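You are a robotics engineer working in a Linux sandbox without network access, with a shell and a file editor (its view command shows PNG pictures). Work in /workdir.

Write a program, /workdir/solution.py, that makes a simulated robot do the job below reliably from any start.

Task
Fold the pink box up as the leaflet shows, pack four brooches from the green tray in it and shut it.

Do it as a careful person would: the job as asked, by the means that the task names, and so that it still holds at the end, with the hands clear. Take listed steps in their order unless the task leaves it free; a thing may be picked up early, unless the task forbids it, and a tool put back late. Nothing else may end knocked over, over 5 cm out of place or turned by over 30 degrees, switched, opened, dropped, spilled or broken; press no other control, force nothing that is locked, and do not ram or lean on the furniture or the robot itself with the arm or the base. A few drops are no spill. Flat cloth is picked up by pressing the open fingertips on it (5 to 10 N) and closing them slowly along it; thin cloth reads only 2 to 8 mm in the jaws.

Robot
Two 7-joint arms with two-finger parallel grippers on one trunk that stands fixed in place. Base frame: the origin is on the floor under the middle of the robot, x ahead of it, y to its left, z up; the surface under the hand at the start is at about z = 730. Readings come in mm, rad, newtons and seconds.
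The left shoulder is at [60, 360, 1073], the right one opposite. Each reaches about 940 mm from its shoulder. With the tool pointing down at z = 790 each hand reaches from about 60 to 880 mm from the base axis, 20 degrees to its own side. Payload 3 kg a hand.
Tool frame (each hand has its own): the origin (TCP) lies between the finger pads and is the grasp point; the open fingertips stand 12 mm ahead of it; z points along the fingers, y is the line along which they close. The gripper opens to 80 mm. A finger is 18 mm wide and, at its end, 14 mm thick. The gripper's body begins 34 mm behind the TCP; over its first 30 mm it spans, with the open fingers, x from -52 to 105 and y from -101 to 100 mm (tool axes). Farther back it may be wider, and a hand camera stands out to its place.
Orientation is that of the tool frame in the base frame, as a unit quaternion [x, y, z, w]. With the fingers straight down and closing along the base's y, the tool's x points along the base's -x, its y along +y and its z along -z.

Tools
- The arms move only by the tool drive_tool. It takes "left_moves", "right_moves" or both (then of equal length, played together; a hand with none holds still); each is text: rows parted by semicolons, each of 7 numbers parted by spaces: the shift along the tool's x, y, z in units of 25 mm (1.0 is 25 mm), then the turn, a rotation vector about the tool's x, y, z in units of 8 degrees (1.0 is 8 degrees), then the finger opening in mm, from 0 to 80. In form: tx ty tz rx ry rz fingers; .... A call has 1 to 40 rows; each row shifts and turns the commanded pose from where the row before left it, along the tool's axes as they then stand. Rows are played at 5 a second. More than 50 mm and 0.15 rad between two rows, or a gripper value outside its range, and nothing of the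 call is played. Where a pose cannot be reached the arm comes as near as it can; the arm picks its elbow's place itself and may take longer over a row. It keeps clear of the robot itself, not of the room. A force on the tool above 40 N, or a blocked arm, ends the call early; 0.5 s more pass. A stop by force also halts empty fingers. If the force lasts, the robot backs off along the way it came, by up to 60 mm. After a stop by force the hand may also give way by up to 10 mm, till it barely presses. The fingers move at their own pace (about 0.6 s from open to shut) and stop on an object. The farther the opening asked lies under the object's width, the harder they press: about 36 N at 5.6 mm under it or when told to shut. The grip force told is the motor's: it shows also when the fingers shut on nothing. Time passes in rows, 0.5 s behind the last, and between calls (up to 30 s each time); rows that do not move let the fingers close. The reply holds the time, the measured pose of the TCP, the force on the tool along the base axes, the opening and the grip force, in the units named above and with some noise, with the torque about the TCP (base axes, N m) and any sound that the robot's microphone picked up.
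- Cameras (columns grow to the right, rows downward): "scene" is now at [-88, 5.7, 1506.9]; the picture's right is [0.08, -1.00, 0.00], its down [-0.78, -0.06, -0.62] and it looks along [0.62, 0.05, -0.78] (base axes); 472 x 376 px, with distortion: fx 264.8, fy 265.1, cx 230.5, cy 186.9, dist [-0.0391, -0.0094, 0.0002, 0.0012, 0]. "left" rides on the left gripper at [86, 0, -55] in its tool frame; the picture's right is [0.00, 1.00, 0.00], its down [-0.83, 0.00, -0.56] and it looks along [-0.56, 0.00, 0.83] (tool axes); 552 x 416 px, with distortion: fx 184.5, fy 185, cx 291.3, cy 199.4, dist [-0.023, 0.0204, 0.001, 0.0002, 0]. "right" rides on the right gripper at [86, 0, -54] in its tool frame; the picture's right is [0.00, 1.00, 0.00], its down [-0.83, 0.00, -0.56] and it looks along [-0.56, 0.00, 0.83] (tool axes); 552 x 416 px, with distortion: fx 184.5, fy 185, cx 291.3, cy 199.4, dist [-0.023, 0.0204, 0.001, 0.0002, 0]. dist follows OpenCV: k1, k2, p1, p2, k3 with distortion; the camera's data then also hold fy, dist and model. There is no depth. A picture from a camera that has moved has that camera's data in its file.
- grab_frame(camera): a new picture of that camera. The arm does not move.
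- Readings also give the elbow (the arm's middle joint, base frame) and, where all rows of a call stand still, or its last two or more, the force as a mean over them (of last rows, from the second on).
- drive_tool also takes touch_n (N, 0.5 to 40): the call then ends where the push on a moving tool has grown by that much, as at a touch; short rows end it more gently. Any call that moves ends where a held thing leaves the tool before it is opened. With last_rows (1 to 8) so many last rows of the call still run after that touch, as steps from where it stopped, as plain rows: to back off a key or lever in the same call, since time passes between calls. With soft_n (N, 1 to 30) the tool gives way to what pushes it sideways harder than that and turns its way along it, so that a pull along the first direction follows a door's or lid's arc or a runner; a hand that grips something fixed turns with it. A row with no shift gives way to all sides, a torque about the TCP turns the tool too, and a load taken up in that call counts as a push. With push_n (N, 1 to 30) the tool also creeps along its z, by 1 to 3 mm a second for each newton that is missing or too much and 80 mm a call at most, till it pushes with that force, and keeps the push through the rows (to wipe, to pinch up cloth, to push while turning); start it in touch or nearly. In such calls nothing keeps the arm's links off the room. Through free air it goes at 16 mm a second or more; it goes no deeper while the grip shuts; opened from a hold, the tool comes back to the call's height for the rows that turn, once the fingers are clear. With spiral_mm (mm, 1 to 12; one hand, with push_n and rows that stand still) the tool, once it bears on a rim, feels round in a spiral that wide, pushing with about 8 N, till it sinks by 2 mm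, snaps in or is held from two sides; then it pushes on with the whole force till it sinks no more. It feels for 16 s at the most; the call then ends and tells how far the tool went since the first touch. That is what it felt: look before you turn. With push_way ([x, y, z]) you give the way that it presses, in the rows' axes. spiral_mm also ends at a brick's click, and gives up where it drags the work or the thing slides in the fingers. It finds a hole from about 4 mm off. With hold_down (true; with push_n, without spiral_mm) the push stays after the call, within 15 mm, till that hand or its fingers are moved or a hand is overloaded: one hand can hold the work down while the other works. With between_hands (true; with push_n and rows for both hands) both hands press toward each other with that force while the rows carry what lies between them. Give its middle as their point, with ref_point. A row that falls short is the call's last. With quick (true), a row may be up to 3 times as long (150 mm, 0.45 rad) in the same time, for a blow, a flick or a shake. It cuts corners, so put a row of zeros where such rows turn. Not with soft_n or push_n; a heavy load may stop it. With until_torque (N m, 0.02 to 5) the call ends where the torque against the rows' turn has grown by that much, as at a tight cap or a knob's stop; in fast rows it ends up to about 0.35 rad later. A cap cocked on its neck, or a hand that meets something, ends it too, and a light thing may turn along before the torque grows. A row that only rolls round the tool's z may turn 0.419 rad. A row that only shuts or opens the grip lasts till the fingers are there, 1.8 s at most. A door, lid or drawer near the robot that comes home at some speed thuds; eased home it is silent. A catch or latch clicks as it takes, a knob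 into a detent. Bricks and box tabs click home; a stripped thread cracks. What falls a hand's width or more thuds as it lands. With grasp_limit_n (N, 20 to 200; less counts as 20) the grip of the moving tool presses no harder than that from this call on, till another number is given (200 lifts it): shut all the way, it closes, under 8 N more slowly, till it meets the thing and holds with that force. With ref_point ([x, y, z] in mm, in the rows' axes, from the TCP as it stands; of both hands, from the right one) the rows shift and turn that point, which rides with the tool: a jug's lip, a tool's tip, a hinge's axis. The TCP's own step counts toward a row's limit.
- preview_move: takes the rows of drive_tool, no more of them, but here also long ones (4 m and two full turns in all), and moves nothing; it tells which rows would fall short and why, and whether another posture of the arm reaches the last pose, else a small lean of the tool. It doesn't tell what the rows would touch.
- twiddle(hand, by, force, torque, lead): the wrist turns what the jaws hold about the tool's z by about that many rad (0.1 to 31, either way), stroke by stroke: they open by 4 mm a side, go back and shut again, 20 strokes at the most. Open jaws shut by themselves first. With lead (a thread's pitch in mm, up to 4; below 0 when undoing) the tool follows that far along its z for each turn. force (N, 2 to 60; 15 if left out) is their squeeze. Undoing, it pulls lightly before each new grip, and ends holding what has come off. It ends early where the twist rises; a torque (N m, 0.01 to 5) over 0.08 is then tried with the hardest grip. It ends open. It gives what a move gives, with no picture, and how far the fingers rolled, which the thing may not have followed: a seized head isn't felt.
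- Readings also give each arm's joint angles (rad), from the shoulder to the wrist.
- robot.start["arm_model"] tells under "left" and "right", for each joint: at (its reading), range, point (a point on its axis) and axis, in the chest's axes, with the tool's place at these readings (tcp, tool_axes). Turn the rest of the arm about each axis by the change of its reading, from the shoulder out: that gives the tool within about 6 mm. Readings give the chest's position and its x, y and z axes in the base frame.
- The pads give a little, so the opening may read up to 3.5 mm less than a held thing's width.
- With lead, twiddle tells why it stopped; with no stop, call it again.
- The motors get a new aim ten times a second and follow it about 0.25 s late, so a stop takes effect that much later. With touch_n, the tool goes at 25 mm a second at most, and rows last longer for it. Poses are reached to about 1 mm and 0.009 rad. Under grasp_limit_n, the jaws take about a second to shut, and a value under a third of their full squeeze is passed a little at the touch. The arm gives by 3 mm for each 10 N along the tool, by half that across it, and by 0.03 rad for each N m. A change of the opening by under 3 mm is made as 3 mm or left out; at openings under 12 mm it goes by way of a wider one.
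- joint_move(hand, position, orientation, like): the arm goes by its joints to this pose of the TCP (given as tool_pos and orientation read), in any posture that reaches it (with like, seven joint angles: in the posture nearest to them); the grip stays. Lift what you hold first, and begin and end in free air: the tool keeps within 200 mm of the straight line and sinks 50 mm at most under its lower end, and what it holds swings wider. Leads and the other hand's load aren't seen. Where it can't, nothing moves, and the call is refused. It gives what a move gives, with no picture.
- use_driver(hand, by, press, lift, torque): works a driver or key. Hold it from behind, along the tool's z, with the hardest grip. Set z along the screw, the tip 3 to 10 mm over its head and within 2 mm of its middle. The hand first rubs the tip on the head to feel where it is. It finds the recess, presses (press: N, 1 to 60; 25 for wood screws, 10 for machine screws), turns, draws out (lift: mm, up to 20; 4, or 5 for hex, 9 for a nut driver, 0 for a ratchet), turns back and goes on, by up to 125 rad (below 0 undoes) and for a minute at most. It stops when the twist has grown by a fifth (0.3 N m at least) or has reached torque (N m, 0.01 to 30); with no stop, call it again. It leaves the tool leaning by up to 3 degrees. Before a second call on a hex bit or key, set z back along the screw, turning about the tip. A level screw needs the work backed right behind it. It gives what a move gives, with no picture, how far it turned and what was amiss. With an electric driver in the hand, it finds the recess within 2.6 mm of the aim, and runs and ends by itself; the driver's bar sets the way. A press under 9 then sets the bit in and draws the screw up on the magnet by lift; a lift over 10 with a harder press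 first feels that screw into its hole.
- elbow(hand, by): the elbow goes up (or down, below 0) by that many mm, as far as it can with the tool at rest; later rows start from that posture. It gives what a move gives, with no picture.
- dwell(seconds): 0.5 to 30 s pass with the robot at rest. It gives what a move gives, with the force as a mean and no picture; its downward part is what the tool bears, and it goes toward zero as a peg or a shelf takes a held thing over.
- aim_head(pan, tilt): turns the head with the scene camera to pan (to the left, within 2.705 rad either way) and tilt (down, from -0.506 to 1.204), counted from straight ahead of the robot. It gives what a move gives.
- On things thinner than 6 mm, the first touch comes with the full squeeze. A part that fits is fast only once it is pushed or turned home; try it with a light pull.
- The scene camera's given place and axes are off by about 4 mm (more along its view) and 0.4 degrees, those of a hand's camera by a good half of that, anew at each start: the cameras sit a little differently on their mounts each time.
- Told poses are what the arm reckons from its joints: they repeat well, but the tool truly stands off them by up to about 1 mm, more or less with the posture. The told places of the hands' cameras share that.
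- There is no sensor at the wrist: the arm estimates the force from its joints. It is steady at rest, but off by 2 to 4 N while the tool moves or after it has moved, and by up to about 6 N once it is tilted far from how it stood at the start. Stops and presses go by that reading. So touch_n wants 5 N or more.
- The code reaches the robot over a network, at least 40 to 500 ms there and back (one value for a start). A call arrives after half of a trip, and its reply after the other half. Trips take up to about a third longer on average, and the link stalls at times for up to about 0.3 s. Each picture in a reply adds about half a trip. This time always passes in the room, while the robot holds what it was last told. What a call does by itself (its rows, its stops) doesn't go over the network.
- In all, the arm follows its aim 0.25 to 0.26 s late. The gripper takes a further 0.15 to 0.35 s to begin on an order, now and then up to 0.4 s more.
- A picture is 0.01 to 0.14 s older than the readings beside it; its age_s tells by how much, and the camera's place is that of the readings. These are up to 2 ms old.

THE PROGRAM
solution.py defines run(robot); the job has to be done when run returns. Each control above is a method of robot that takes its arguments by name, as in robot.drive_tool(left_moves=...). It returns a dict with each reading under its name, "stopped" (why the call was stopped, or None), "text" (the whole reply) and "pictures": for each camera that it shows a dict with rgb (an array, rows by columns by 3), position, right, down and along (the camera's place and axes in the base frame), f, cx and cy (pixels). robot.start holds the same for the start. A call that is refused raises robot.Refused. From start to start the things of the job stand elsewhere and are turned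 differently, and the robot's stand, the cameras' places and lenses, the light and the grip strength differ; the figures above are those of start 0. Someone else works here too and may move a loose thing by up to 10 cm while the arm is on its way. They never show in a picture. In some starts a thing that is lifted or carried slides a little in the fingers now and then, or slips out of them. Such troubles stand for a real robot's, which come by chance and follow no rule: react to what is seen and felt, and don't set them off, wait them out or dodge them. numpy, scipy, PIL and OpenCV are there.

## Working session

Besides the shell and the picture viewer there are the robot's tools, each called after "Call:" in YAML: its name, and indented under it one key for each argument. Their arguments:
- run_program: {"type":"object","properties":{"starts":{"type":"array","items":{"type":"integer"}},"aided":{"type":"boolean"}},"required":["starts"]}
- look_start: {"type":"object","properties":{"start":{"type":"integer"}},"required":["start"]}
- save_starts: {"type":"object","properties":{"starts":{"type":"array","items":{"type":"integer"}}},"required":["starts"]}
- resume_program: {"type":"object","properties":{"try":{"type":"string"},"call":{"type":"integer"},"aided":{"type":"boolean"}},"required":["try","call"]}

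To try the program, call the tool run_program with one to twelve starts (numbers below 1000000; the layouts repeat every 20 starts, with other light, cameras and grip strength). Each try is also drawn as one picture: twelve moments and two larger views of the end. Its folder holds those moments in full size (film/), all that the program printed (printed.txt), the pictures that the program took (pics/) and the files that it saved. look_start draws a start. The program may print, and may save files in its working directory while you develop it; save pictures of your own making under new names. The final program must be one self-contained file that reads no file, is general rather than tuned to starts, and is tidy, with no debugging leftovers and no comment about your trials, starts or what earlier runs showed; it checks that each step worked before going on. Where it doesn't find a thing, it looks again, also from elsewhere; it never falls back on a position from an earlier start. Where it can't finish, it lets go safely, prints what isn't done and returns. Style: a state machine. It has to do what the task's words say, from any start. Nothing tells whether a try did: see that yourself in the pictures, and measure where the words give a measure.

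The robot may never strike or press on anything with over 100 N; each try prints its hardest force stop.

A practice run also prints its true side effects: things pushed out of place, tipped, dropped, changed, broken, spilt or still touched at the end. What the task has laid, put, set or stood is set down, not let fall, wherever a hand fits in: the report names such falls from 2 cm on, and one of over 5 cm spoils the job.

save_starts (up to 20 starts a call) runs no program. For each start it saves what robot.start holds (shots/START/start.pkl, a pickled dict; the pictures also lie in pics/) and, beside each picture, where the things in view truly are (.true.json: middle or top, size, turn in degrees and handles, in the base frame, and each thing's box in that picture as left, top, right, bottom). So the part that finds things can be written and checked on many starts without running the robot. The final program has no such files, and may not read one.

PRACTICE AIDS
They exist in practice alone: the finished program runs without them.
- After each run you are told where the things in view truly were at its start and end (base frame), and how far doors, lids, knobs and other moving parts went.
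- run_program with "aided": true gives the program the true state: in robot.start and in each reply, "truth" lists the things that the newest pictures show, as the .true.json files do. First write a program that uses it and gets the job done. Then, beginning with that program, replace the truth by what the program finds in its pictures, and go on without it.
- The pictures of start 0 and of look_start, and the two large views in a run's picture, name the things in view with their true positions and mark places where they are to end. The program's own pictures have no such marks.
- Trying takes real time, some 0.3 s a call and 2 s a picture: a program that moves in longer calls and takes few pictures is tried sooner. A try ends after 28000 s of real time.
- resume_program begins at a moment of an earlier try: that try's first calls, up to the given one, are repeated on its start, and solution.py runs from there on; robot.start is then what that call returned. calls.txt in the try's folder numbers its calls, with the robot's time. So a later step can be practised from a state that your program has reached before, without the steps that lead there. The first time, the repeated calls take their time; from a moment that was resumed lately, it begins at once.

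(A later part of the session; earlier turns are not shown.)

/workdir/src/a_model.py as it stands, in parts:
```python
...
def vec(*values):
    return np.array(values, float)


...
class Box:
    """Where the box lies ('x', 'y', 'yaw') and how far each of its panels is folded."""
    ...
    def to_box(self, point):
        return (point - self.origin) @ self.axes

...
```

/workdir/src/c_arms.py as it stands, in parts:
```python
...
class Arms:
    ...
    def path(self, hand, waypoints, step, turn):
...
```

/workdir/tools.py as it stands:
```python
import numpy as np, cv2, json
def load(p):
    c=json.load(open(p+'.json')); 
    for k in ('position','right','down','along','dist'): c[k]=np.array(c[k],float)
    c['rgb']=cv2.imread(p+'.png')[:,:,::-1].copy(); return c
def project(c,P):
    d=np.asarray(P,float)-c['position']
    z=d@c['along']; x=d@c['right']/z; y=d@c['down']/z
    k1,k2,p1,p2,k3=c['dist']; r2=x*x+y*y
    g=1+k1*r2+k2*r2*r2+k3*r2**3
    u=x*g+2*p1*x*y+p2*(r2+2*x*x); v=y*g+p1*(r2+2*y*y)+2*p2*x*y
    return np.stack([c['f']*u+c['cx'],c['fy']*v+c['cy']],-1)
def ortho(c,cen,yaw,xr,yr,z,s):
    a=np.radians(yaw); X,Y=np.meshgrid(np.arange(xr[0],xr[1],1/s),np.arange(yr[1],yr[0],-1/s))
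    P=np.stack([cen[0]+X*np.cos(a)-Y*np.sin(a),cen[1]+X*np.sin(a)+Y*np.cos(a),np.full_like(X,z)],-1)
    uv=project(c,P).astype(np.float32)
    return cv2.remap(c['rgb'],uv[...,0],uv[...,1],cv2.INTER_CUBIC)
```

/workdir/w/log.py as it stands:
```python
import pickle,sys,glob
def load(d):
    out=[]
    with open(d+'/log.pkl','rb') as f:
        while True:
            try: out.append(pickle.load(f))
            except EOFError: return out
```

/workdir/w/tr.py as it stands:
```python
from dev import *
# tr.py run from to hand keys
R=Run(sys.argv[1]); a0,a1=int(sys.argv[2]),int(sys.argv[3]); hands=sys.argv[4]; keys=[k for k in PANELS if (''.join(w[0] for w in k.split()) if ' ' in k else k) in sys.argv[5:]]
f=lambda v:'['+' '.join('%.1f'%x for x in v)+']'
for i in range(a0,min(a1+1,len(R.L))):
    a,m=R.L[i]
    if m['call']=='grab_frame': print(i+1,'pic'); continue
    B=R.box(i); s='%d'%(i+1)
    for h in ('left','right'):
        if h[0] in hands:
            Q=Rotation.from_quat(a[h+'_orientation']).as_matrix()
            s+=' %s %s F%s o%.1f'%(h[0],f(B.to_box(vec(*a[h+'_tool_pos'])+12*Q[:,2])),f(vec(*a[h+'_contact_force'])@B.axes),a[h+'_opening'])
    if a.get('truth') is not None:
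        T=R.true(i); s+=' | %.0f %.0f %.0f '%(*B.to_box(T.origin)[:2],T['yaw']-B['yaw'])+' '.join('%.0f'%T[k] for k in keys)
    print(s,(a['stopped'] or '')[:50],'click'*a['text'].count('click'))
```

Call:
run_program:
  starts: [31,35,38,39,40,44,47,50]
  aided: true

```text
start 31: the program ran to its end; ended at 785 s after 372 calls; force stops 0; side effects: none; picture: runs/069_start31/film.png
truly, at the start (base frame, mm): pink box middle [591.0, 211.0, 731.0], turned -16.0 degrees; brooch middle [630.0, -157.0, 746.0], turned 140.0 degrees; pink box inside top [591.0, 213.0, 733.0], turned -16.0 degrees; brooch middle [593.0, -223.0, 746.0], turned -180.0 degrees; brooch middle [528.0, -185.0, 746.0], turned 100.0 degrees; brooch middle [565.0, -120.0, 746.0], turned 60.0 degrees; green tray middle [579.0, -172.0, 735.0], turned -120.0 degrees; pink box back wall middle [617.0, 304.0, 731.0], turned to -0.0 degrees (shut 90.0, open 0.0); box leaflet middle [879.0, 307.0, 863.0], turned -88.0 degrees; pink box right back ear middle [719.0, 275.0, 731.0], turned to 0.0 degrees (shut 90.0, open 0.0); pink box right side middle [693.0, 182.0, 731.0], turned to -0.0 degrees (shut 90.0, open 0.0); pink box lid middle [641.0, 391.0, 731.0], turned to 0.0 degrees (shut 90.0, open 0.0); pink box right lid wing middle [734.0, 369.0, 731.0], turned to 0.0 degrees (shut 90.0, open 0.0); pink box left back ear middle [515.0, 332.0, 731.0], turned to 0.0 degrees (shut 90.0, open 0.0); pink box left side middle [489.0, 240.0, 731.0], turned to -0.0 degrees (shut 90.0, open 0.0); pink box left lid wing middle [550.0, 420.0, 731.0], turned to 0.0 degrees (shut 90.0, open 0.0)
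truly, at the end (base frame, mm): pink box wall top middle [485.0, 22.0, 781.0], turned to 81.2 degrees (shut 90.0, open 0.0); pink box lid middle [486.0, 97.0, 778.0], turned to 94.7 degrees (shut 90.0, open 0.0); pink box front wall middle [485.0, 19.0, 756.0], turned to 89.5 degrees (shut 90.0, open 0.0); pink box back wall middle [487.0, 163.0, 756.0], turned to 87.6 degrees (shut 90.0, open 0.0); pink box inner wall middle [485.0, 26.0, 757.0], turned to 97.9 degrees (shut 90.0, open 0.0); pink box lid flap middle [485.0, 30.0, 755.0], turned to 85.1 degrees (shut 90.0, open 0.0); green tray middle [579.0, -172.0, 735.0], turned -120.0 degrees; pink box left lid wing middle [409.0, 97.0, 759.0], turned to 89.4 degrees (shut 90.0, open 0.0); pink box right lid wing middle [563.0, 94.0, 759.0], turned to 89.6 degrees (shut 90.0, open 0.0); pink box left side middle [405.0, 92.0, 756.0], turned to 89.7 degrees (shut 90.0, open 0.0); pink box right side middle [568.0, 89.0, 756.0], turned to 89.7 degrees (shut 90.0, open 0.0); box leaflet middle [879.0, 307.0, 863.0], turned -88.0 degrees
truly, parts that move: pink box back wall turns from 90 (shut) to 0 (open) degrees: -0 at the start, -0.2 to 90.5 on the way, 87.6 at the end; pink box right back ear turns from 90 (shut) to 0 (open) degrees: 0 at the start, -39.2 to 172 on the way, 89.6 at the end; pink box right side turns from 90 (shut) to 0 (open) degrees: -0 at the start, -0 to 150.1 on the way, 89.7 at the end; pink box lid turns from 90 (shut) to 0 (open) degrees: 0 at the start, -0.2 to 94.7 on the way, 94.7 at the end; pink box right lid wing turns from 90 (shut) to 0 (open) degrees: 0 at the start, 0 to 172 on the way, 89.6 at the end; pink box left back ear turns from 90 (shut) to 0 (open) degrees: 0 at the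 start, -46.2 to 172 on the way, 89.6 at the end; pink box left side turns from 90 (shut) to 0 (open) degrees: -0 at the start, -0 to 152.1 on the way, 89.7 at the end; pink box left lid wing turns from 90 (shut) to 0 (open) degrees: 0 at the start, -1 to 172 on the way, 89.4 at the end
The box is folded, packed and shut.
slide_blank*3

start 35: the program ran to its end; ended at 687 s after 363 calls; force stops 0; side effects: none; picture: runs/069_start35/film.png
truly, at the start (base frame, mm): pink box middle [595.0, 214.0, 731.0], turned -11.0 degrees; brooch middle [587.0, -83.0, 746.0], turned -28.0 degrees; pink box inside top [595.0, 216.0, 733.0], turned -11.0 degrees; brooch middle [627.0, -147.0, 746.0], turned -108.0 degrees; brooch middle [563.0, -187.0, 746.0], turned -148.0 degrees; brooch middle [523.0, -123.0, 746.0], turned -68.0 degrees; green tray middle [575.0, -134.0, 735.0], turned 32.0 degrees; pink box left front ear middle [472.0, 139.0, 731.0], turned to -0.0 degrees (shut 90.0, open 0.0); pink box left side middle [490.0, 234.0, 731.0], turned to -0.0 degrees (shut 90.0, open 0.0); pink box front wall middle [576.0, 120.0, 731.0], turned to -0.0 degrees (shut 90.0, open 0.0); pink box wall top middle [571.0, 92.0, 731.0], turned to -0.0 degrees (shut 90.0, open 0.0); pink box inner wall middle [566.0, 66.0, 731.0], turned to 0.0 degrees (shut 90.0, open 0.0); pink t-shirt middle [926.0, -159.0, 762.0], its own corners (two of the hem, then the upper outer ends) [[1005.0, -154.0, 731.0], [933.0, -163.0, 731.0], [877.0, -61.0, 731.0], [981.0, -236.0, 731.0]], the middle of its top edge [842.0, -137.0, 735.0], 21% lying open; pink box left back ear middle [509.0, 328.0, 731.0], turned to 0.0 degrees (shut 90.0, open 0.0); pink box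 back wall middle [613.0, 309.0, 731.0], turned to -0.0 degrees (shut 90.0, open 0.0); pink box right front ear middle [680.0, 99.0, 731.0], turned to -0.0 degrees (shut 90.0, open 0.0)
truly, at the end (base frame, mm): pink box wall top middle [482.0, 20.0, 781.0], turned to 86.4 degrees (shut 90.0, open 0.0); pink box lid middle [484.0, 94.0, 777.0], turned to 92.8 degrees (shut 90.0, open 0.0); pink box front wall middle [482.0, 17.0, 756.0], turned to 89.4 degrees (shut 90.0, open 0.0); pink box back wall middle [485.0, 160.0, 756.0], turned to 90.0 degrees (shut 90.0, open 0.0); pink box inner wall middle [482.0, 24.0, 757.0], turned to 92.7 degrees (shut 90.0, open 0.0); green tray middle [575.0, -134.0, 735.0], turned 32.0 degrees; pink box left side middle [402.0, 91.0, 756.0], turned to 89.5 degrees (shut 90.0, open 0.0); pink box right side middle [565.0, 86.0, 756.0], turned to 89.5 degrees (shut 90.0, open 0.0); box leaflet middle [892.0, 288.0, 863.0], turned -84.0 degrees
truly, parts that move: pink box left front ear turns from 90 (shut) to 0 (open) degrees: -0 at the start, -53.3 to 160.2 on the way, 89.6 at the end; pink box left side turns from 90 (shut) to 0 (open) degrees: -0 at the start, -0.1 to 154.1 on the way, 89.5 at the end; pink box front wall turns from 90 (shut) to 0 (open) degrees: -0 at the start, -0 to 91.1 on the way, 89.4 at the end; pink box wall top turns from 90 (shut) to 0 (open) degrees: -0 at the start, -0.1 to 97.7 on the way, 86.4 at the end; pink box inner wall turns from 90 (shut) to 0 (open) degrees: 0 at the start, 0 to 106.3 on the way, 92.7 at the end; pink box left back ear turns from 90 (shut) to 0 (open) degrees: 0 at the start, -53.2 to 172 on the way, 89.9 at the end; pink box back wall turns from 90 (shut) to 0 (open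) degrees: -0 at the start, -0.2 to 90.5 on the way, 90 at the end; pink box right front ear turns from 90 (shut) to 0 (open) degrees: -0 at the start, -34.5 to 159.9 on the way, 89.9 at the end
The box is folded, packed and shut.
slide_blank*2

start 38: the program ran to its end; ended at 642 s after 360 calls; force stops 1, the hardest at 44 N; side effects: none; picture: runs/069_start38/film.png
truly, at the start (base frame, mm): pink box middle [573.0, 254.0, 731.0], turned -9.0 degrees; brooch middle [558.0, -191.0, 746.0], turned -105.0 degrees; pink box inside top [573.0, 256.0, 733.0], turned -9.0 degrees; brooch middle [486.0, -171.0, 746.0], turned -25.0 degrees; brooch middle [506.0, -99.0, 746.0], turned 15.0 degrees; brooch middle [578.0, -119.0, 746.0], turned -65.0 degrees; pink box back wall middle [587.0, 349.0, 731.0], turned to -0.0 degrees (shut 90.0, open 0.0); box leaflet middle [817.0, 264.0, 863.0], turned -93.0 degrees; pink box right back ear middle [692.0, 333.0, 731.0], turned to 0.0 degrees (shut 90.0, open 0.0); pink box right side middle [678.0, 238.0, 731.0], turned to -0.0 degrees (shut 90.0, open 0.0); pink box lid middle [601.0, 439.0, 731.0], turned to 0.0 degrees (shut 90.0, open 0.0); pink box right lid wing middle [696.0, 428.0, 731.0], turned to 0.0 degrees (shut 90.0, open 0.0); pink box left back ear middle [483.0, 364.0, 731.0], turned to 0.0 degrees (shut 90.0, open 0.0); pink box left side middle [468.0, 270.0, 731.0], turned to -0.0 degrees (shut 90.0, open 0.0); pink box front wall middle [559.0, 159.0, 731.0], turned to -0.0 degrees (shut 90.0, open 0.0); pink box right front ear middle [664.0, 142.0, 731.0], turned to -0.0 degrees (shut 90.0, open 0.0)
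truly, at the end (base frame, mm): pink box lid middle [448.0, 98.0, 778.0], turned to 94.8 degrees (shut 90.0, open 0.0); pink box wall top middle [450.0, 23.0, 781.0], turned to 87.7 degrees (shut 90.0, open 0.0); pink box front wall middle [450.0, 20.0, 756.0], turned to 89.4 degrees (shut 90.0, open 0.0); pink box back wall middle [447.0, 164.0, 756.0], turned to 87.7 degrees (shut 90.0, open 0.0); green tray middle [532.0, -145.0, 735.0], turned 75.0 degrees; pink box inner wall middle [450.0, 27.0, 757.0], turned to 91.4 degrees (shut 90.0, open 0.0); pink box lid flap middle [450.0, 31.0, 755.0], turned to 84.9 degrees (shut 90.0, open 0.0); pink box left side middle [367.0, 90.0, 756.0], turned to 89.7 degrees (shut 90.0, open 0.0); pink box right side middle [530.0, 93.0, 756.0], turned to 89.7 degrees (shut 90.0, open 0.0); box leaflet middle [817.0, 264.0, 863.0], turned -93.0 degrees
truly, parts that move: pink box back wall turns from 90 (shut) to 0 (open) degrees: -0 at the start, -0.1 to 90.5 on the way, 87.7 at the end; pink box right back ear turns from 90 (shut) to 0 (open) degrees: 0 at the start, -43.7 to 172 on the way, 89.4 at the end; pink box right side turns from 90 (shut) to 0 (open) degrees: -0 at the start, -0 to 151.4 on the way, 89.7 at the end; pink box lid turns from 90 (shut) to 0 (open) degrees: 0 at the start, -0.2 to 94.8 on the way, 94.8 at the end; pink box right lid wing turns from 90 (shut) to 0 (open) degrees: 0 at the start, 0 to 171.9 on the way, 87.9 at the end; pink box left back ear turns from 90 (shut) to 0 (open) degrees: 0 at the start, -45.4 to 172 on the way, 89.4 at the end; pink box left side turns from 90 (shut) to 0 (open) degrees: -0 at the start, -0 to 151.8 on the way, 89.7 at the end; pink box front wall turns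 from 90 (shut) to 0 (open) degrees: -0 at the start, -0 to 92.1 on the way, 89.4 at the end
The box is folded, packed and shut.
slide_blank*2

start 39: the program ran to its end; ended at 638 s after 362 calls; force stops 0; side effects: none; picture: runs/069_start39/film.png
truly, at the start (base frame, mm): pink box middle [643.0, 283.0, 731.0], turned 8.0 degrees; brooch middle [717.0, -121.0, 746.0], turned 82.0 degrees; pink box inside top [643.0, 285.0, 733.0], turned 8.0 degrees; brooch middle [641.0, -125.0, 746.0], turned 122.0 degrees; brooch middle [714.0, -47.0, 746.0], turned 2.0 degrees; brooch middle [639.0, -50.0, 746.0], turned 42.0 degrees; pink box left front ear middle [552.0, 171.0, 731.0], turned to -0.0 degrees (shut 90.0, open 0.0); pink box front wall middle [657.0, 188.0, 731.0], turned to -0.0 degrees (shut 90.0, open 0.0); pink box left side middle [538.0, 268.0, 731.0], turned to -0.0 degrees (shut 90.0, open 0.0); pink box wall top middle [661.0, 160.0, 731.0], turned to -0.0 degrees (shut 90.0, open 0.0); pink box inner wall middle [665.0, 133.0, 731.0], turned to 0.0 degrees (shut 90.0, open 0.0); pink box left back ear middle [524.0, 362.0, 731.0], turned to 0.0 degrees (shut 90.0, open 0.0); pink box back wall middle [629.0, 378.0, 731.0], turned to -0.0 degrees (shut 90.0, open 0.0); pink box right front ear middle [762.0, 202.0, 731.0], turned to -0.0 degrees (shut 90.0, open 0.0); pink box right side middle [748.0, 298.0, 731.0], turned to -0.0 degrees (shut 90.0, open 0.0); green tray middle [678.0, -86.0, 735.0], turned -178.0 degrees
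truly, at the end (base frame, mm): pink box lid middle [539.0, 114.0, 780.0], turned to 93.3 degrees (shut 90.0, open 0.0); pink box wall top middle [537.0, 38.0, 781.0], turned to 85.5 degrees (shut 90.0, open 0.0); pink box front wall middle [536.0, 35.0, 756.0], turned to 89.4 degrees (shut 90.0, open 0.0); pink box back wall middle [542.0, 180.0, 756.0], turned to 87.5 degrees (shut 90.0, open 0.0); pink box inner wall middle [537.0, 42.0, 757.0], turned to 93.6 degrees (shut 90.0, open 0.0); pink box lid flap middle [537.0, 47.0, 759.0], turned to 86.4 degrees (shut 90.0, open 0.0); pink box left side middle [457.0, 110.0, 756.0], turned to 89.6 degrees (shut 90.0, open 0.0); pink box right side middle [621.0, 104.0, 756.0], turned to 89.6 degrees (shut 90.0, open 0.0); green tray middle [678.0, -86.0, 735.0], turned -178.0 degrees
truly, parts that move: pink box left front ear turns from 90 (shut) to 0 (open) degrees: -0 at the start, -50.6 to 160.6 on the way, 89.6 at the end; pink box front wall turns from 90 (shut) to 0 (open) degrees: -0 at the start, -0 to 91.1 on the way, 89.4 at the end; pink box left side turns from 90 (shut) to 0 (open) degrees: -0 at the start, -0 to 153.2 on the way, 89.6 at the end; pink box wall top turns from 90 (shut) to 0 (open) degrees: -0 at the start, -0.1 to 97.8 on the way, 85.5 at the end; pink box inner wall turns from 90 (shut) to 0 (open) degrees: 0 at the start, 0 to 106.7 on the way, 93.6 at the end; pink box left back ear turns from 90 (shut) to 0 (open) degrees: 0 at the start, -50.5 to 172 on the way, 89.4 at the end; pink box back wall turns from 90 (shut) to 0 (open) degrees: -0 at the start, -0.1 to 90.5 on the way, 87.5 at the end; pink box right front ear turns from 90 (shut) to 0 (open) degrees: -0 at the start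, -32.5 to 160.6 on the way, 89.6 at the end
The box is folded, packed and shut.
slide_blank*2

start 40: the program ran to its end; ended at 718 s after 388 calls; force stops 1, the hardest at 46 N; side effects: none; picture: runs/069_start40/film.png
truly, at the start (base frame, mm): pink box middle [476.0, 255.0, 731.0], turned 5.0 degrees; brooch middle [493.0, -148.0, 746.0], turned 128.0 degrees; pink box inside top [476.0, 257.0, 733.0], turned 5.0 degrees; brooch middle [552.0, -103.0, 746.0], turned -152.0 degrees; brooch middle [539.0, -208.0, 746.0], turned 168.0 degrees; brooch middle [599.0, -162.0, 746.0], turned -112.0 degrees; green tray middle [546.0, -155.0, 735.0], turned -52.0 degrees; pink box right back ear middle [573.0, 360.0, 731.0], turned to 0.0 degrees (shut 90.0, open 0.0); pink box right side middle [582.0, 265.0, 731.0], turned to -0.0 degrees (shut 90.0, open 0.0); box leaflet middle [824.0, 328.0, 863.0], turned -75.0 degrees; pink box back wall middle [467.0, 351.0, 731.0], turned to -0.0 degrees (shut 90.0, open 0.0); pink box right lid wing middle [554.0, 453.0, 731.0], turned to 0.0 degrees (shut 90.0, open 0.0); pink box right front ear middle [591.0, 168.0, 731.0], turned to -0.0 degrees (shut 90.0, open 0.0); pink box lid middle [459.0, 442.0, 731.0], turned to 0.0 degrees (shut 90.0, open 0.0); pink box front wall middle [485.0, 159.0, 731.0], turned to -0.0 degrees (shut 90.0, open 0.0); pink box wall top middle [487.0, 132.0, 731.0], turned to -0.0 degrees (shut 90.0, open 0.0)
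truly, at the end (base frame, mm): pink box lid middle [435.0, 97.0, 778.0], turned to 94.7 degrees (shut 90.0, open 0.0); pink box wall top middle [432.0, 22.0, 781.0], turned to 85.1 degrees (shut 90.0, open 0.0); pink box back wall middle [438.0, 163.0, 756.0], turned to 87.6 degrees (shut 90.0, open 0.0); pink box front wall middle [432.0, 18.0, 756.0], turned to 89.4 degrees (shut 90.0, open 0.0); pink box inner wall middle [432.0, 26.0, 757.0], turned to 94.0 degrees (shut 90.0, open 0.0); pink box lid flap middle [432.0, 30.0, 755.0], turned to 85.0 degrees (shut 90.0, open 0.0); pink box left side middle [354.0, 94.0, 756.0], turned to 89.7 degrees (shut 90.0, open 0.0); pink box right side middle [517.0, 86.0, 756.0], turned to 89.7 degrees (shut 90.0, open 0.0); green tray middle [546.0, -154.0, 735.0], turned -52.0 degrees; box leaflet middle [824.0, 328.0, 863.0], turned -75.0 degrees
truly, parts that move: pink box right back ear turns from 90 (shut) to 0 (open) degrees: 0 at the start, -37.6 to 172 on the way, 89.4 at the end; pink box right side turns from 90 (shut) to 0 (open) degrees: -0 at the start, -0 to 149.7 on the way, 89.7 at the end; pink box back wall turns from 90 (shut) to 0 (open) degrees: -0 at the start, -0.3 to 90.5 on the way, 87.6 at the end; pink box right lid wing turns from 90 (shut) to 0 (open) degrees: 0 at the start, 0 to 172 on the way, 88.6 at the end; pink box right front ear turns from 90 (shut) to 0 (open) degrees: -0 at the start, -37.6 to 160.4 on the way, 89.6 at the end; pink box lid turns from 90 (shut) to 0 (open) degrees: 0 at the start, -0.2 to 94.7 on the way, 94.7 at the end; pink box front wall turns from 90 (shut) to 0 (open) degrees: -0 at the start, -0 to 92 on the way, 89.4 at the end; pink box wall top turns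 from 90 (shut) to 0 (open) degrees: -0 at the start, -0.1 to 97.1 on the way, 85.1 at the end
The box is folded, packed and shut.
slide_blank*2 press_tabs*2

start 44: the program ran to its end; ended at 692 s after 362 calls; force stops 0; side effects: none; picture: runs/069_start44/film.png
truly, at the start (base frame, mm): pink box middle [501.0, 179.0, 731.0], turned -13.0 degrees; brooch middle [467.0, -130.0, 746.0], turned 55.0 degrees; pink box inside top [501.0, 180.0, 733.0], turned -13.0 degrees; brooch middle [528.0, -174.0, 746.0], turned 135.0 degrees; brooch middle [484.0, -235.0, 746.0], turned 175.0 degrees; brooch middle [424.0, -191.0, 746.0], turned 95.0 degrees; pink box back wall middle [522.0, 272.0, 731.0], turned to -0.0 degrees (shut 90.0, open 0.0); pink box left side middle [397.0, 202.0, 731.0], turned to -0.0 degrees (shut 90.0, open 0.0); pink box right side middle [605.0, 155.0, 731.0], turned to -0.0 degrees (shut 90.0, open 0.0); pink box front wall middle [480.0, 85.0, 731.0], turned to -0.0 degrees (shut 90.0, open 0.0); pink box left back ear middle [419.0, 295.0, 731.0], turned to 0.0 degrees (shut 90.0, open 0.0); pink box right back ear middle [625.0, 249.0, 731.0], turned to 0.0 degrees (shut 90.0, open 0.0); pink box wall top middle [474.0, 57.0, 731.0], turned to -0.0 degrees (shut 90.0, open 0.0); pink box left front ear middle [376.0, 107.0, 731.0], turned to -0.0 degrees (shut 90.0, open 0.0); pink box right front ear middle [583.0, 60.0, 731.0], turned to -0.0 degrees (shut 90.0, open 0.0); pink box lid middle [542.0, 361.0, 731.0], turned to 0.0 degrees (shut 90.0, open 0.0)
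truly, at the end (base frame, mm): pink box lid middle [435.0, 97.0, 779.0], turned to 93.8 degrees (shut 90.0, open 0.0); pink box wall top middle [431.0, 22.0, 781.0], turned to 83.6 degrees (shut 90.0, open 0.0); green tray middle [476.0, -183.0, 735.0], turned -125.0 degrees; pink box front wall middle [431.0, 18.0, 756.0], turned to 89.4 degrees (shut 90.0, open 0.0); pink box back wall middle [439.0, 163.0, 756.0], turned to 87.5 degrees (shut 90.0, open 0.0); pink box inner wall middle [432.0, 26.0, 757.0], turned to 95.5 degrees (shut 90.0, open 0.0); pink box lid flap middle [432.0, 30.0, 757.0], turned to 86.0 degrees (shut 90.0, open 0.0); pink box left side middle [353.0, 94.0, 756.0], turned to 89.7 degrees (shut 90.0, open 0.0); pink box right side middle [516.0, 86.0, 756.0], turned to 89.7 degrees (shut 90.0, open 0.0); box leaflet middle [799.0, 162.0, 863.0], turned -95.0 degrees
truly, parts that move: pink box back wall turns from 90 (shut) to 0 (open) degrees: -0 at the start, -0.2 to 90.6 on the way, 87.5 at the end; pink box left side turns from 90 (shut) to 0 (open) degrees: -0 at the start, -0.1 to 154.1 on the way, 89.7 at the end; pink box right side turns from 90 (shut) to 0 (open) degrees: -0 at the start, -0 to 149.3 on the way, 89.7 at the end; pink box front wall turns from 90 (shut) to 0 (open) degrees: -0 at the start, -0 to 91.2 on the way, 89.4 at the end; pink box left back ear turns from 90 (shut) to 0 (open) degrees: 0 at the start, -53.5 to 172 on the way, 89.8 at the end; pink box right back ear turns from 90 (shut) to 0 (open) degrees: 0 at the start, -36.2 to 172 on the way, 89.9 at the end; pink box wall top turns from 90 (shut) to 0 (open) degrees: -0 at the start, -0.1 to 88.8 on the way, 83.6 at the end; pink box left front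 ear turns from 90 (shut) to 0 (open) degrees: -0 at the start, -53.5 to 159.9 on the way, 89.6 at the end
The box is folded, packed and shut.
slide_blank*2

start 47: the program ran to its end; ended at 680 s after 363 calls; force stops 0; side effects: none; picture: runs/069_start47/film.png
truly, at the start (base frame, mm): pink box middle [579.0, 69.0, 731.0], turned -2.0 degrees; brooch middle [489.0, -272.0, 746.0], turned 60.0 degrees; pink box inside top [579.0, 71.0, 733.0], turned -2.0 degrees; brooch middle [514.0, -343.0, 746.0], turned 140.0 degrees; brooch middle [585.0, -317.0, 746.0], turned 100.0 degrees; brooch middle [560.0, -247.0, 746.0], turned 20.0 degrees; box leaflet middle [837.0, 99.0, 863.0], turned -95.0 degrees; green tray middle [537.0, -295.0, 735.0], turned -160.0 degrees; pink box right side middle [685.0, 65.0, 731.0], turned to -0.0 degrees (shut 90.0, open 0.0); pink box right front ear middle [681.0, -32.0, 731.0], turned to -0.0 degrees (shut 90.0, open 0.0); pink box right back ear middle [688.0, 161.0, 731.0], turned to 0.0 degrees (shut 90.0, open 0.0); pink box front wall middle [575.0, -27.0, 731.0], turned to -0.0 degrees (shut 90.0, open 0.0); pink box wall top middle [574.0, -55.0, 731.0], turned to -0.0 degrees (shut 90.0, open 0.0); pink box back wall middle [583.0, 165.0, 731.0], turned to -0.0 degrees (shut 90.0, open 0.0); pink box inner wall middle [573.0, -82.0, 731.0], turned to 0.0 degrees (shut 90.0, open 0.0); pink box right lid wing middle [682.0, 256.0, 731.0], turned to 0.0 degrees (shut 90.0, open 0.0)
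truly, at the end (base frame, mm): pink box lid middle [432.0, 99.0, 778.0], turned to 94.5 degrees (shut 90.0, open 0.0); pink box wall top middle [429.0, 23.0, 781.0], turned to 86.1 degrees (shut 90.0, open 0.0); pink box front wall middle [428.0, 20.0, 756.0], turned to 89.4 degrees (shut 90.0, open 0.0); pink box back wall middle [435.0, 164.0, 756.0], turned to 87.6 degrees (shut 90.0, open 0.0); pink box inner wall middle [429.0, 27.0, 757.0], turned to 93.0 degrees (shut 90.0, open 0.0); pink box lid flap middle [429.0, 31.0, 756.0], turned to 85.2 degrees (shut 90.0, open 0.0); pink box left side middle [350.0, 95.0, 756.0], turned to 89.7 degrees (shut 90.0, open 0.0); pink box right side middle [513.0, 88.0, 756.0], turned to 89.7 degrees (shut 90.0, open 0.0); green tray middle [537.0, -295.0, 735.0], turned -160.0 degrees; box leaflet middle [837.0, 99.0, 863.0], turned -95.0 degrees
truly, parts that move: pink box right side turns from 90 (shut) to 0 (open) degrees: -0 at the start, -0 to 150.8 on the way, 89.7 at the end; pink box right front ear turns from 90 (shut) to 0 (open) degrees: -0 at the start, -41.5 to 159.4 on the way, 89.6 at the end; pink box right back ear turns from 90 (shut) to 0 (open) degrees: 0 at the start, -41.5 to 172 on the way, 89.5 at the end; pink box front wall turns from 90 (shut) to 0 (open) degrees: -0 at the start, -0 to 91.1 on the way, 89.4 at the end; pink box wall top turns from 90 (shut) to 0 (open) degrees: -0 at the start, -0.1 to 94.6 on the way, 86.1 at the end; pink box back wall turns from 90 (shut) to 0 (open) degrees: -0 at the start, -0.1 to 90.5 on the way, 87.6 at the end; pink box inner wall turns from 90 (shut) to 0 (open) degrees: 0 at the start, 0 to 109.8 on the way, 93 at the end; pink box right lid wing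 turns from 90 (shut) to 0 (open) degrees: 0 at the start, 0 to 172 on the way, 88.5 at the end
The box is folded, packed and shut.
slide_blank*2

start 50: the program ran to its end; ended at 752 s after 350 calls; force stops 0; side effects: none; picture: runs/069_start50/film.png
truly, at the start (base frame, mm): pink box middle [575.0, 221.0, 731.0], turned -8.0 degrees; brooch middle [789.0, -95.0, 746.0], turned -57.0 degrees; pink box inside top [575.0, 223.0, 733.0], turned -8.0 degrees; brooch middle [706.0, -160.0, 746.0], turned -17.0 degrees; brooch middle [715.0, -85.0, 746.0], turned 23.0 degrees; brooch middle [780.0, -170.0, 746.0], turned -97.0 degrees; pink box back wall middle [588.0, 317.0, 731.0], turned to -0.0 degrees (shut 90.0, open 0.0); pink box right back ear middle [693.0, 302.0, 731.0], turned to 0.0 degrees (shut 90.0, open 0.0); pink box right side middle [680.0, 207.0, 731.0], turned to -0.0 degrees (shut 90.0, open 0.0); pink box lid middle [601.0, 407.0, 731.0], turned to 0.0 degrees (shut 90.0, open 0.0); pink box right lid wing middle [696.0, 397.0, 731.0], turned to 0.0 degrees (shut 90.0, open 0.0); pink box left back ear middle [483.0, 330.0, 731.0], turned to 0.0 degrees (shut 90.0, open 0.0); green tray middle [747.0, -127.0, 735.0], turned 83.0 degrees; pink box left side middle [470.0, 236.0, 731.0], turned to -0.0 degrees (shut 90.0, open 0.0); pink box left lid wing middle [506.0, 423.0, 731.0], turned to 0.0 degrees (shut 90.0, open 0.0); pink box front wall middle [562.0, 126.0, 731.0], turned to -0.0 degrees (shut 90.0, open 0.0)
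truly, at the end (base frame, mm): pink box lid middle [539.0, 101.0, 780.0], turned to 93.2 degrees (shut 90.0, open 0.0); pink box wall top middle [537.0, 25.0, 781.0], turned to 83.8 degrees (shut 90.0, open 0.0); pink box front wall middle [537.0, 22.0, 756.0], turned to 89.4 degrees (shut 90.0, open 0.0); pink box back wall middle [541.0, 167.0, 756.0], turned to 87.5 degrees (shut 90.0, open 0.0); pink box inner wall middle [537.0, 29.0, 757.0], turned to 95.3 degrees (shut 90.0, open 0.0); pink box left lid wing middle [462.0, 100.0, 761.0], turned to 89.9 degrees (shut 90.0, open 0.0); pink box left side middle [457.0, 96.0, 756.0], turned to 89.6 degrees (shut 90.0, open 0.0); pink box right side middle [620.0, 92.0, 756.0], turned to 89.6 degrees (shut 90.0, open 0.0); green tray middle [747.0, -128.0, 735.0], turned 83.0 degrees; box leaflet middle [918.0, 257.0, 863.0], turned -80.0 degrees
truly, parts that move: pink box back wall turns from 90 (shut) to 0 (open) degrees: -0 at the start, -0.2 to 90.5 on the way, 87.5 at the end; pink box right back ear turns from 90 (shut) to 0 (open) degrees: 0 at the start, -35 to 172 on the way, 89.9 at the end; pink box right side turns from 90 (shut) to 0 (open) degrees: -0 at the start, -0 to 149.1 on the way, 89.6 at the end; pink box lid turns from 90 (shut) to 0 (open) degrees: 0 at the start, -0.2 to 93.2 on the way, 93.2 at the end; pink box right lid wing turns from 90 (shut) to 0 (open) degrees: 0 at the start, 0 to 172 on the way, 89.8 at the end; pink box left back ear turns from 90 (shut) to 0 (open) degrees: 0 at the start, -45.9 to 172 on the way, 89.9 at the end; pink box left side turns from 90 (shut) to 0 (open) degrees: -0 at the start, -0 to 152 on the way, 89.6 at the end; pink box left lid wing turns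 from 90 (shut) to 0 (open) degrees: 0 at the start, 0 to 172 on the way, 89.9 at the end
The box is folded, packed and shut.
```

```bash
cd /workdir/w; grep -n "lock_front\|press_tabs" ../runs/069_start40/dev.txt | cut -c1-130; python3 tr.py 069_start40 146 190 r fw wt iw fs ns | grep -v pic | cut -c1-150;  python3 tr.py 069_start38 146 160 r fw wt iw fs ns | grep -v pic | cut -c1-150; python3 tr.py 069_start31 150 166 r fw wt iw fs ns | grep -v pic | cut -c1-150
```

```text
9:[137 t252] lock_front m0.0 a0.93 true 461 199 y0 err 0.4 -1.7 -0.5 | fs 81/82 fbe 89/90 ffe 99/87 ns 84/84 nbe 89/91 nfe 90/86
10:[164 t313] press_tabs m0.0 a0.93 true 462 197 y0 err 0.7 -0.3 -0.8 | fw 90/90 wt 90/70 iw 90/108 fs 90/88 fbe 89/89 ffe 90/90 n
11:[175 t331] press_tabs m0.0 a0.89 true 463 197 y-1 err 0.0 -0.0 0.2 | fw 90/90 wt 90/70 iw 90/108 fs 90/88 fbe 89/89 ffe 90/90 n
147 r [42.4 -57.0 50.1] F[-2.8 -3.3 12.0] o37.0 | 1 4 -0 92 62 19 84 0 83  
148 r [42.5 -56.7 48.2] F[-1.7 -1.9 9.6] o37.0 | 1 4 -0 92 66 19 84 0 84  
149 r [44.2 -54.8 47.9] F[-5.9 -8.3 30.9] o36.8 | 2 7 -0 92 60 35 85 0 85  
150 r [45.2 -53.6 49.1] F[1.8 1.7 3.6] o37.0 | 3 9 1 91 61 33 85 0 85 stopped in row 3 (right hand): the force on the to 
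151 r [41.7 -58.7 14.5] F[0.3 0.8 2.2] o28.5 | 2 1 -0 89 97 56 90 0 90  
152 r [41.4 -68.3 15.3] F[-0.2 2.4 3.8] o9.0 | 1 1 1 90 71 109 88 0 88  
153 r [42.2 -67.9 8.3] F[-1.3 0.1 6.5] o14.0 | 1 -1 1 89 71 103 88 0 88  
154 r [42.8 -67.7 7.9] F[-2.4 -2.3 14.2] o12.0 | 2 1 1 90 70 109 88 0 88  
155 r [43.2 -66.5 8.1] F[-2.9 -3.3 21.2] o12.0 | 2 1 1 90 70 109 88 0 88  
156 r [43.5 -65.9 7.7] F[-4.8 -4.9 27.5] o13.0 | 2 2 1 90 69 109 88 0 88  
157 r [43.9 -65.4 7.6] F[-3.9 -3.7 32.0] o13.0 | 2 2 1 90 70 108 88 0 88  
158 r [44.3 -64.7 7.5] F[-4.6 -3.5 33.1] o12.0 | 3 3 1 90 70 109 88 0 88  
159 r [44.6 -64.4 7.5] F[-4.6 -3.8 33.1] o12.0 | 3 3 1 90 69 109 88 0 88  
160 r [41.7 -67.7 87.3] F[1.0 1.4 -0.2] o80.0 | 1 -0 1 90 70 108 88 0 88  
161 r [-20.9 -199.8 158.8] F[0.3 0.9 -1.1] o0.0 | 1 -0 1 90 70 108 88 0 88  
162 r [-20.9 -199.5 158.6] F[0.1 0.4 -0.6] o0.0 | 1 -0 1 90 70 108 88 0 88  
165 r [-21.1 -199.4 158.5] F[0.3 0.0 -0.9] o0.0 | -1 0 1 90 70 108 88 0 88  
166 r [41.3 -66.1 72.4] F[1.0 0.2 0.7] o0.0 | -1 0 1 90 70 108 88 0 88  
168 r [41.9 -65.9 58.5] F[-0.2 0.5 0.8] o0.0 | -1 0 1 90 70 108 88 0 88  
169 r [42.5 -64.6 53.7] F[-6.4 -5.3 24.2] o0.0 | 0 1 1 90 69 109 88 0 88  
170 r [42.6 -64.5 53.7] F[-6.5 -5.3 30.7] o0.0 | 0 1 1 91 69 109 88 0 88  
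171 r [41.9 -66.4 109.8] F[0.5 0.1 -0.7] o0.0 | 0 0 -0 90 70 108 88 0 88  
172 r [-20.2 -200.8 160.6] F[0.3 0.8 -0.7] o0.0 | 0 0 -0 90 70 108 88 0 88  
173 r [-19.8 -200.3 160.3] F[0.6 0.6 -1.0] o0.0 | 0 0 -0 90 70 108 88 0 88  
176 r [-20.0 -200.6 160.3] F[0.1 0.8 -1.2] o0.0 | -0 0 -0 90 70 108 88 0 88  
177 r [41.4 -65.8 75.4] F[0.7 0.6 -1.2] o44.0 | -0 0 -0 90 70 108 88 0 88  
179 r [42.8 -68.3 12.1] F[2.0 0.4 -0.3] o9.0 | -1 -0 -0 90 72 108 88 0 88  
180 r [42.8 -68.3 12.1] F[2.1 0.1 -0.3] o9.0 | -1 -0 -0 90 72 108 88 0 88  
181 r [42.9 -67.3 7.4] F[1.0 -0.3 3.3] o12.2 | -1 -0 -0 90 77 102 89 0 89  
182 r [43.2 -66.7 7.0] F[1.2 -0.4 9.9] o12.2 | -0 1 -0 90 80 99 89 0 89  clickclick
183 r [43.4 -65.9 6.4] F[-0.8 -1.4 17.1] o12.5 | -0 1 -0 90 81 98 89 0 89  
184 r [43.6 -65.7 5.9] F[-2.3 -3.2 22.1] o13.0 | -0 1 -0 90 86 93 89 0 89  
185 r [42.4 -67.5 89.9] F[1.2 1.8 0.4] o79.5 | -0 1 -0 89 87 92 89 0 89  
186 r [-18.7 -201.3 159.3] F[0.4 -0.1 -0.7] o0.0 | -0 1 -0 89 87 92 89 0 89  
187 r [-19.1 -200.8 159.2] F[0.2 0.2 0.3] o0.0 | -0 1 -0 89 87 92 89 0 89  
190 r [-18.2 -200.9 159.0] F[0.7 0.5 -0.1] o0.0 | 0 1 0 89 87 92 89 0 89  
191 r [0.2 -68.2 81.7] F[0.6 0.6 -0.9] o30.0 | 0 1 0 89 87 92 89 0 89  
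147 r [42.0 -85.7 76.5] F[-2.3 -3.6 -0.4] o0.0 | 1 1 0 85 5 5 84 0 83  
148 r [42.8 -56.7 49.9] F[-3.3 -6.8 10.4] o38.7 | 1 2 0 92 60 22 84 0 83  
149 r [42.6 -55.5 48.8] F[-1.7 -3.1 7.3] o39.0 | 1 3 0 92 64 22 84 0 84  
150 r [43.8 -54.8 47.9] F[-7.3 -12.0 30.4] o38.7 | 2 5 0 92 55 41 85 0 85  
151 r [45.9 -52.7 49.3] F[-2.4 -2.9 2.2] o36.2 | 4 6 0 91 57 40 84 0 84 stopped in row 3 (right hand): the force on the to 
152 r [41.0 -59.4 15.0] F[-0.7 -1.6 2.9] o31.0 | 2 -1 -1 89 97 54 90 0 90  
153 r [41.0 -69.4 15.2] F[-2.7 2.5 5.2] o9.0 | 2 -1 0 90 69 111 88 0 88  
154 r [41.8 -68.7 8.8] F[-3.7 -3.3 9.7] o14.1 | 2 -3 0 90 71 104 88 0 88  
155 r [42.5 -67.9 7.0] F[-3.0 -1.9 14.7] o12.2 | 2 0 -1 90 82 97 89 0 89  clickclick
156 r [42.4 -67.5 6.1] F[-4.2 -2.5 19.9] o12.2 | 3 0 -1 90 88 91 89 0 89  
157 r [42.5 -67.4 6.0] F[-6.2 -4.9 26.0] o12.2 | 3 0 -1 90 89 90 89 0 89  
158 r [41.5 -68.9 87.4] F[-2.3 0.9 -2.2] o80.0 | 2 -1 -1 89 89 90 89 0 89  
159 r [-20.5 -199.8 159.4] F[-3.3 -0.3 -0.8] o0.0 | 2 -1 -1 89 89 90 89 0 89  
160 r [-20.7 -199.8 159.2] F[-1.4 -1.1 -0.5] o0.0 | 2 -1 -1 89 89 90 89 0 89  
151 r [41.6 -207.5 69.6] F[-1.3 -0.2 0.8] o0.0 | -1 1 0 0 -0 0 83 0 84  
153 r [42.8 -203.8 13.9] F[-0.1 -1.0 0.0] o0.0 | -1 1 0 0 -0 0 83 0 84  
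154 r [42.5 -203.7 13.8] F[-0.4 -0.3 0.6] o0.0 | -1 1 0 0 -0 0 84 0 84  
155 r [42.7 -199.6 2.8] F[0.1 -1.7 -0.9] o0.0 | 0 2 0 0 -0 0 77 0 84  
156 r [42.1 -187.3 2.3] F[-0.0 -4.1 0.9] o0.0 | 0 3 0 0 -0 0 77 0 84  
157 r [42.6 -169.5 36.7] F[-0.5 -2.1 -2.0] o0.0 | 0 2 0 21 10 8 84 0 84  
158 r [41.9 -106.9 85.3] F[-0.6 -3.6 -1.8] o0.0 | 0 2 -1 69 8 7 84 0 84  
159 r [42.1 -85.5 76.4] F[0.0 -2.0 -0.6] o0.0 | 0 2 -1 86 5 4 84 0 84  
160 r [42.9 -55.7 48.6] F[-4.1 -2.2 6.7] o36.9 | 0 3 -1 91 59 29 84 0 84  
161 r [42.8 -55.6 47.5] F[-2.7 -2.4 5.2] o36.9 | 0 3 -1 91 61 29 84 0 84  
162 r [42.5 -54.2 33.8] F[-1.1 1.0 3.4] o36.9 | 0 3 -1 90 60 62 86 0 86  
163 r [42.9 -58.0 17.0] F[0.7 0.2 5.3] o29.8 | 0 2 0 88 84 67 89 0 89  
164 r [42.2 -67.5 15.7] F[0.2 1.0 4.3] o8.9 | -1 2 0 90 73 107 88 0 88  
165 r [43.2 -67.7 8.8] F[-0.4 -2.2 5.7] o13.3 | -1 0 0 90 70 105 88 0 88  
166 r [43.5 -66.8 7.0] F[-2.2 -3.3 7.6] o12.3 | -1 1 0 90 81 98 89 0 89  clickclick
167 r [43.6 -66.5 6.9] F[-4.8 -4.9 16.0] o12.7 | -1 1 0 90 81 98 89 0 89  
```

View /workdir/runs/069_start40/film.png

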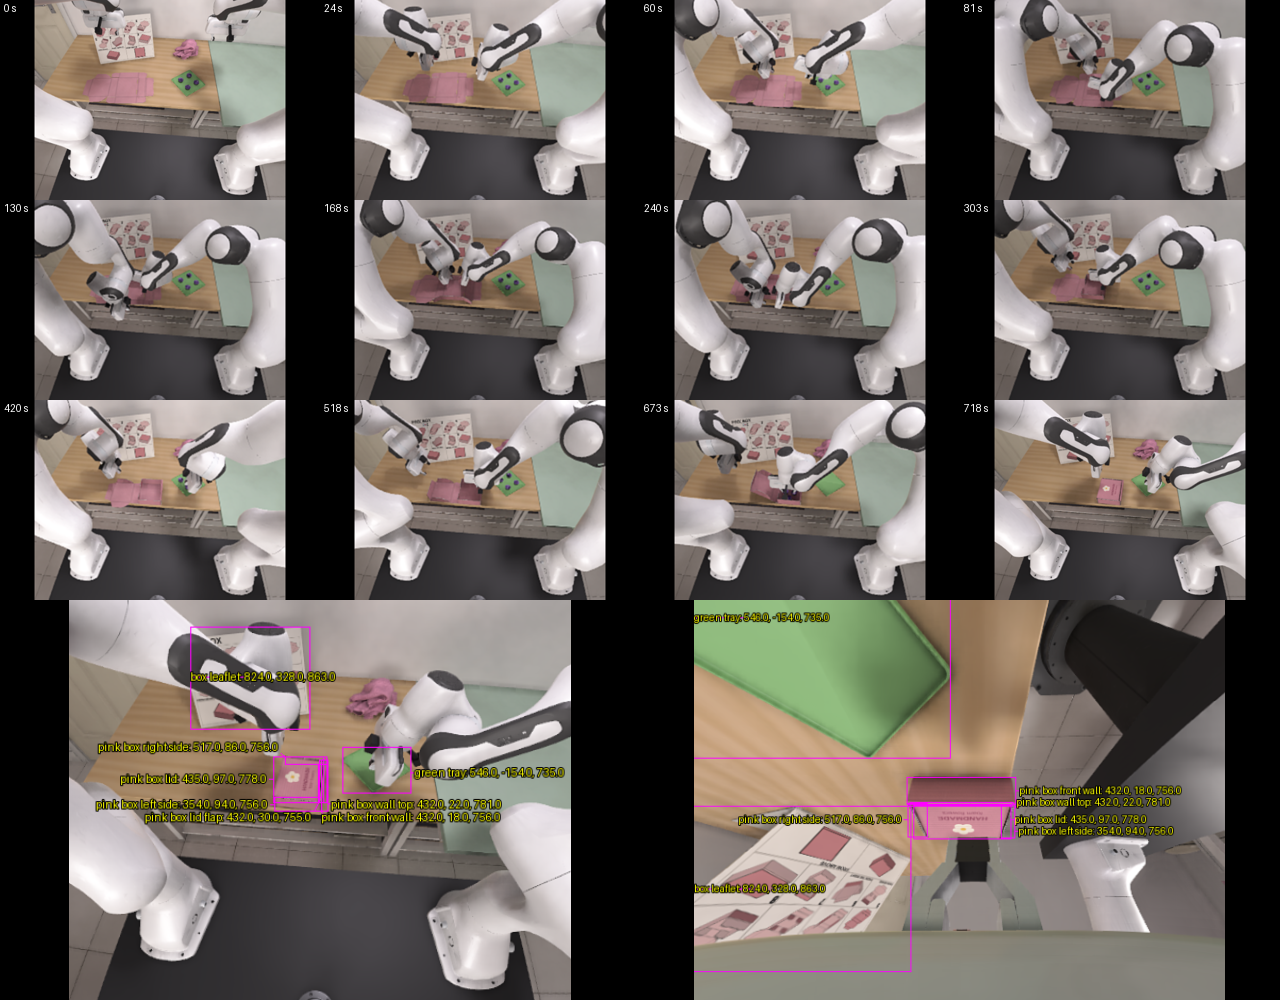

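```bash
cd /workdir/w && cat > jump.py <<'E'
from dev import *
import os
for p in sys.argv[1:]:
  for d in sorted(glob.glob('/workdir/runs/%s*'%p)):
    L=load(d); last={}; s=''; seen=[]
    for i,(a,m) in enumerate(L):
        if 'left_tool_pos' in a: tools_=[vec(*a[h+'_tool_pos']) for h in ('left','right')]
        if a.get('stopped') and 'held thing' in a['stopped']: s+=' [%d left the tool]'%(i+1)
        for x in a.get('truth') or []:
            n=x['name']
            if n in('pink box','green tray','box leaflet','pink t-shirt'):
                c=vec(*x['centre'])
                if n in last and np.linalg.norm(c-last[n][0])>12 and (n!='pink box' or min(t[2] for t in tools_+last[n][1])>800): s+=' [%d %s %s]'%(i+1,n,c-last[n][0])
                last[n]=(c,tools_ if i else [])
            if n=='brooch':
                c=vec(*x['centre'])
                if not any(np.linalg.norm(c-o)<6 for o in seen):
                    seen.append(c)
                    if len(seen)>4 and np.linalg.norm(tools_[1]-c)>25 and (m['box'] is None or np.abs(Box(m['box']).to_box(c)[:2]).max()>80): s+=' [%d brooch %s]'%(i+1,c)
    print(os.path.basename(d),s)
E
python3 jump.py 060 061 066 069 2>&1 | cut -c1-250
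```

```text
060_start0  [260 brooch [ 549. -133.  746.]]
060_start1  [179 pink box [ -85. -174.   76.]] [183 pink box [ -13. -105.   -3.]] [187 pink box [ -51. -129.   30.]] [192 pink box [ 1.  6. 16.]] [193 pink box [ 123.   26. -157.]]
060_start10  [254 brooch [ 761. -106.  746.]]
060_start13 
060_start16  [17 brooch [538. -17. 746.]]
060_start3 
060_start4 
060_start7 
061_start1 
061_start13 
061_start2 
061_start3 
061_start5 
061_start6 
061_start8 
061_start9 
066_start23 
066_start28 
066_start31 
066_start32 
066_start34 
066_start35  [157 left the tool] [157 pink box [-43. -52.  16.]] [158 pink box [ 19. -14. -26.]] [159 pink box [ 18. -10.  67.]] [160 pink box [  -4.  -54. -110.]] [192 pink box [ -87. -200.   55.]] [196 pink box [ -92. -118.    1.]] [200 pink box [-
066_start37 
066_start38  [157 pink box [ -80. -218.   68.]] [161 pink box [-17. -91. -10.]] [163 pink box [ 15.  23. -23.]] [164 pink box [ 2. -7. 18.]] [165 pink box [  11.  -38. -104.]]
066_start39  [288 brooch [703. -41. 746.]] [289 brooch [695. -36. 746.]] [290 brooch [687. -32. 746.]]
069_start31 
069_start35 
069_start38 
069_start39 
069_start40 
069_start44  [326 brooch [ 477. -199.  746.]] [327 brooch [ 471. -174.  746.]]
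069_start47 
069_start50 
```

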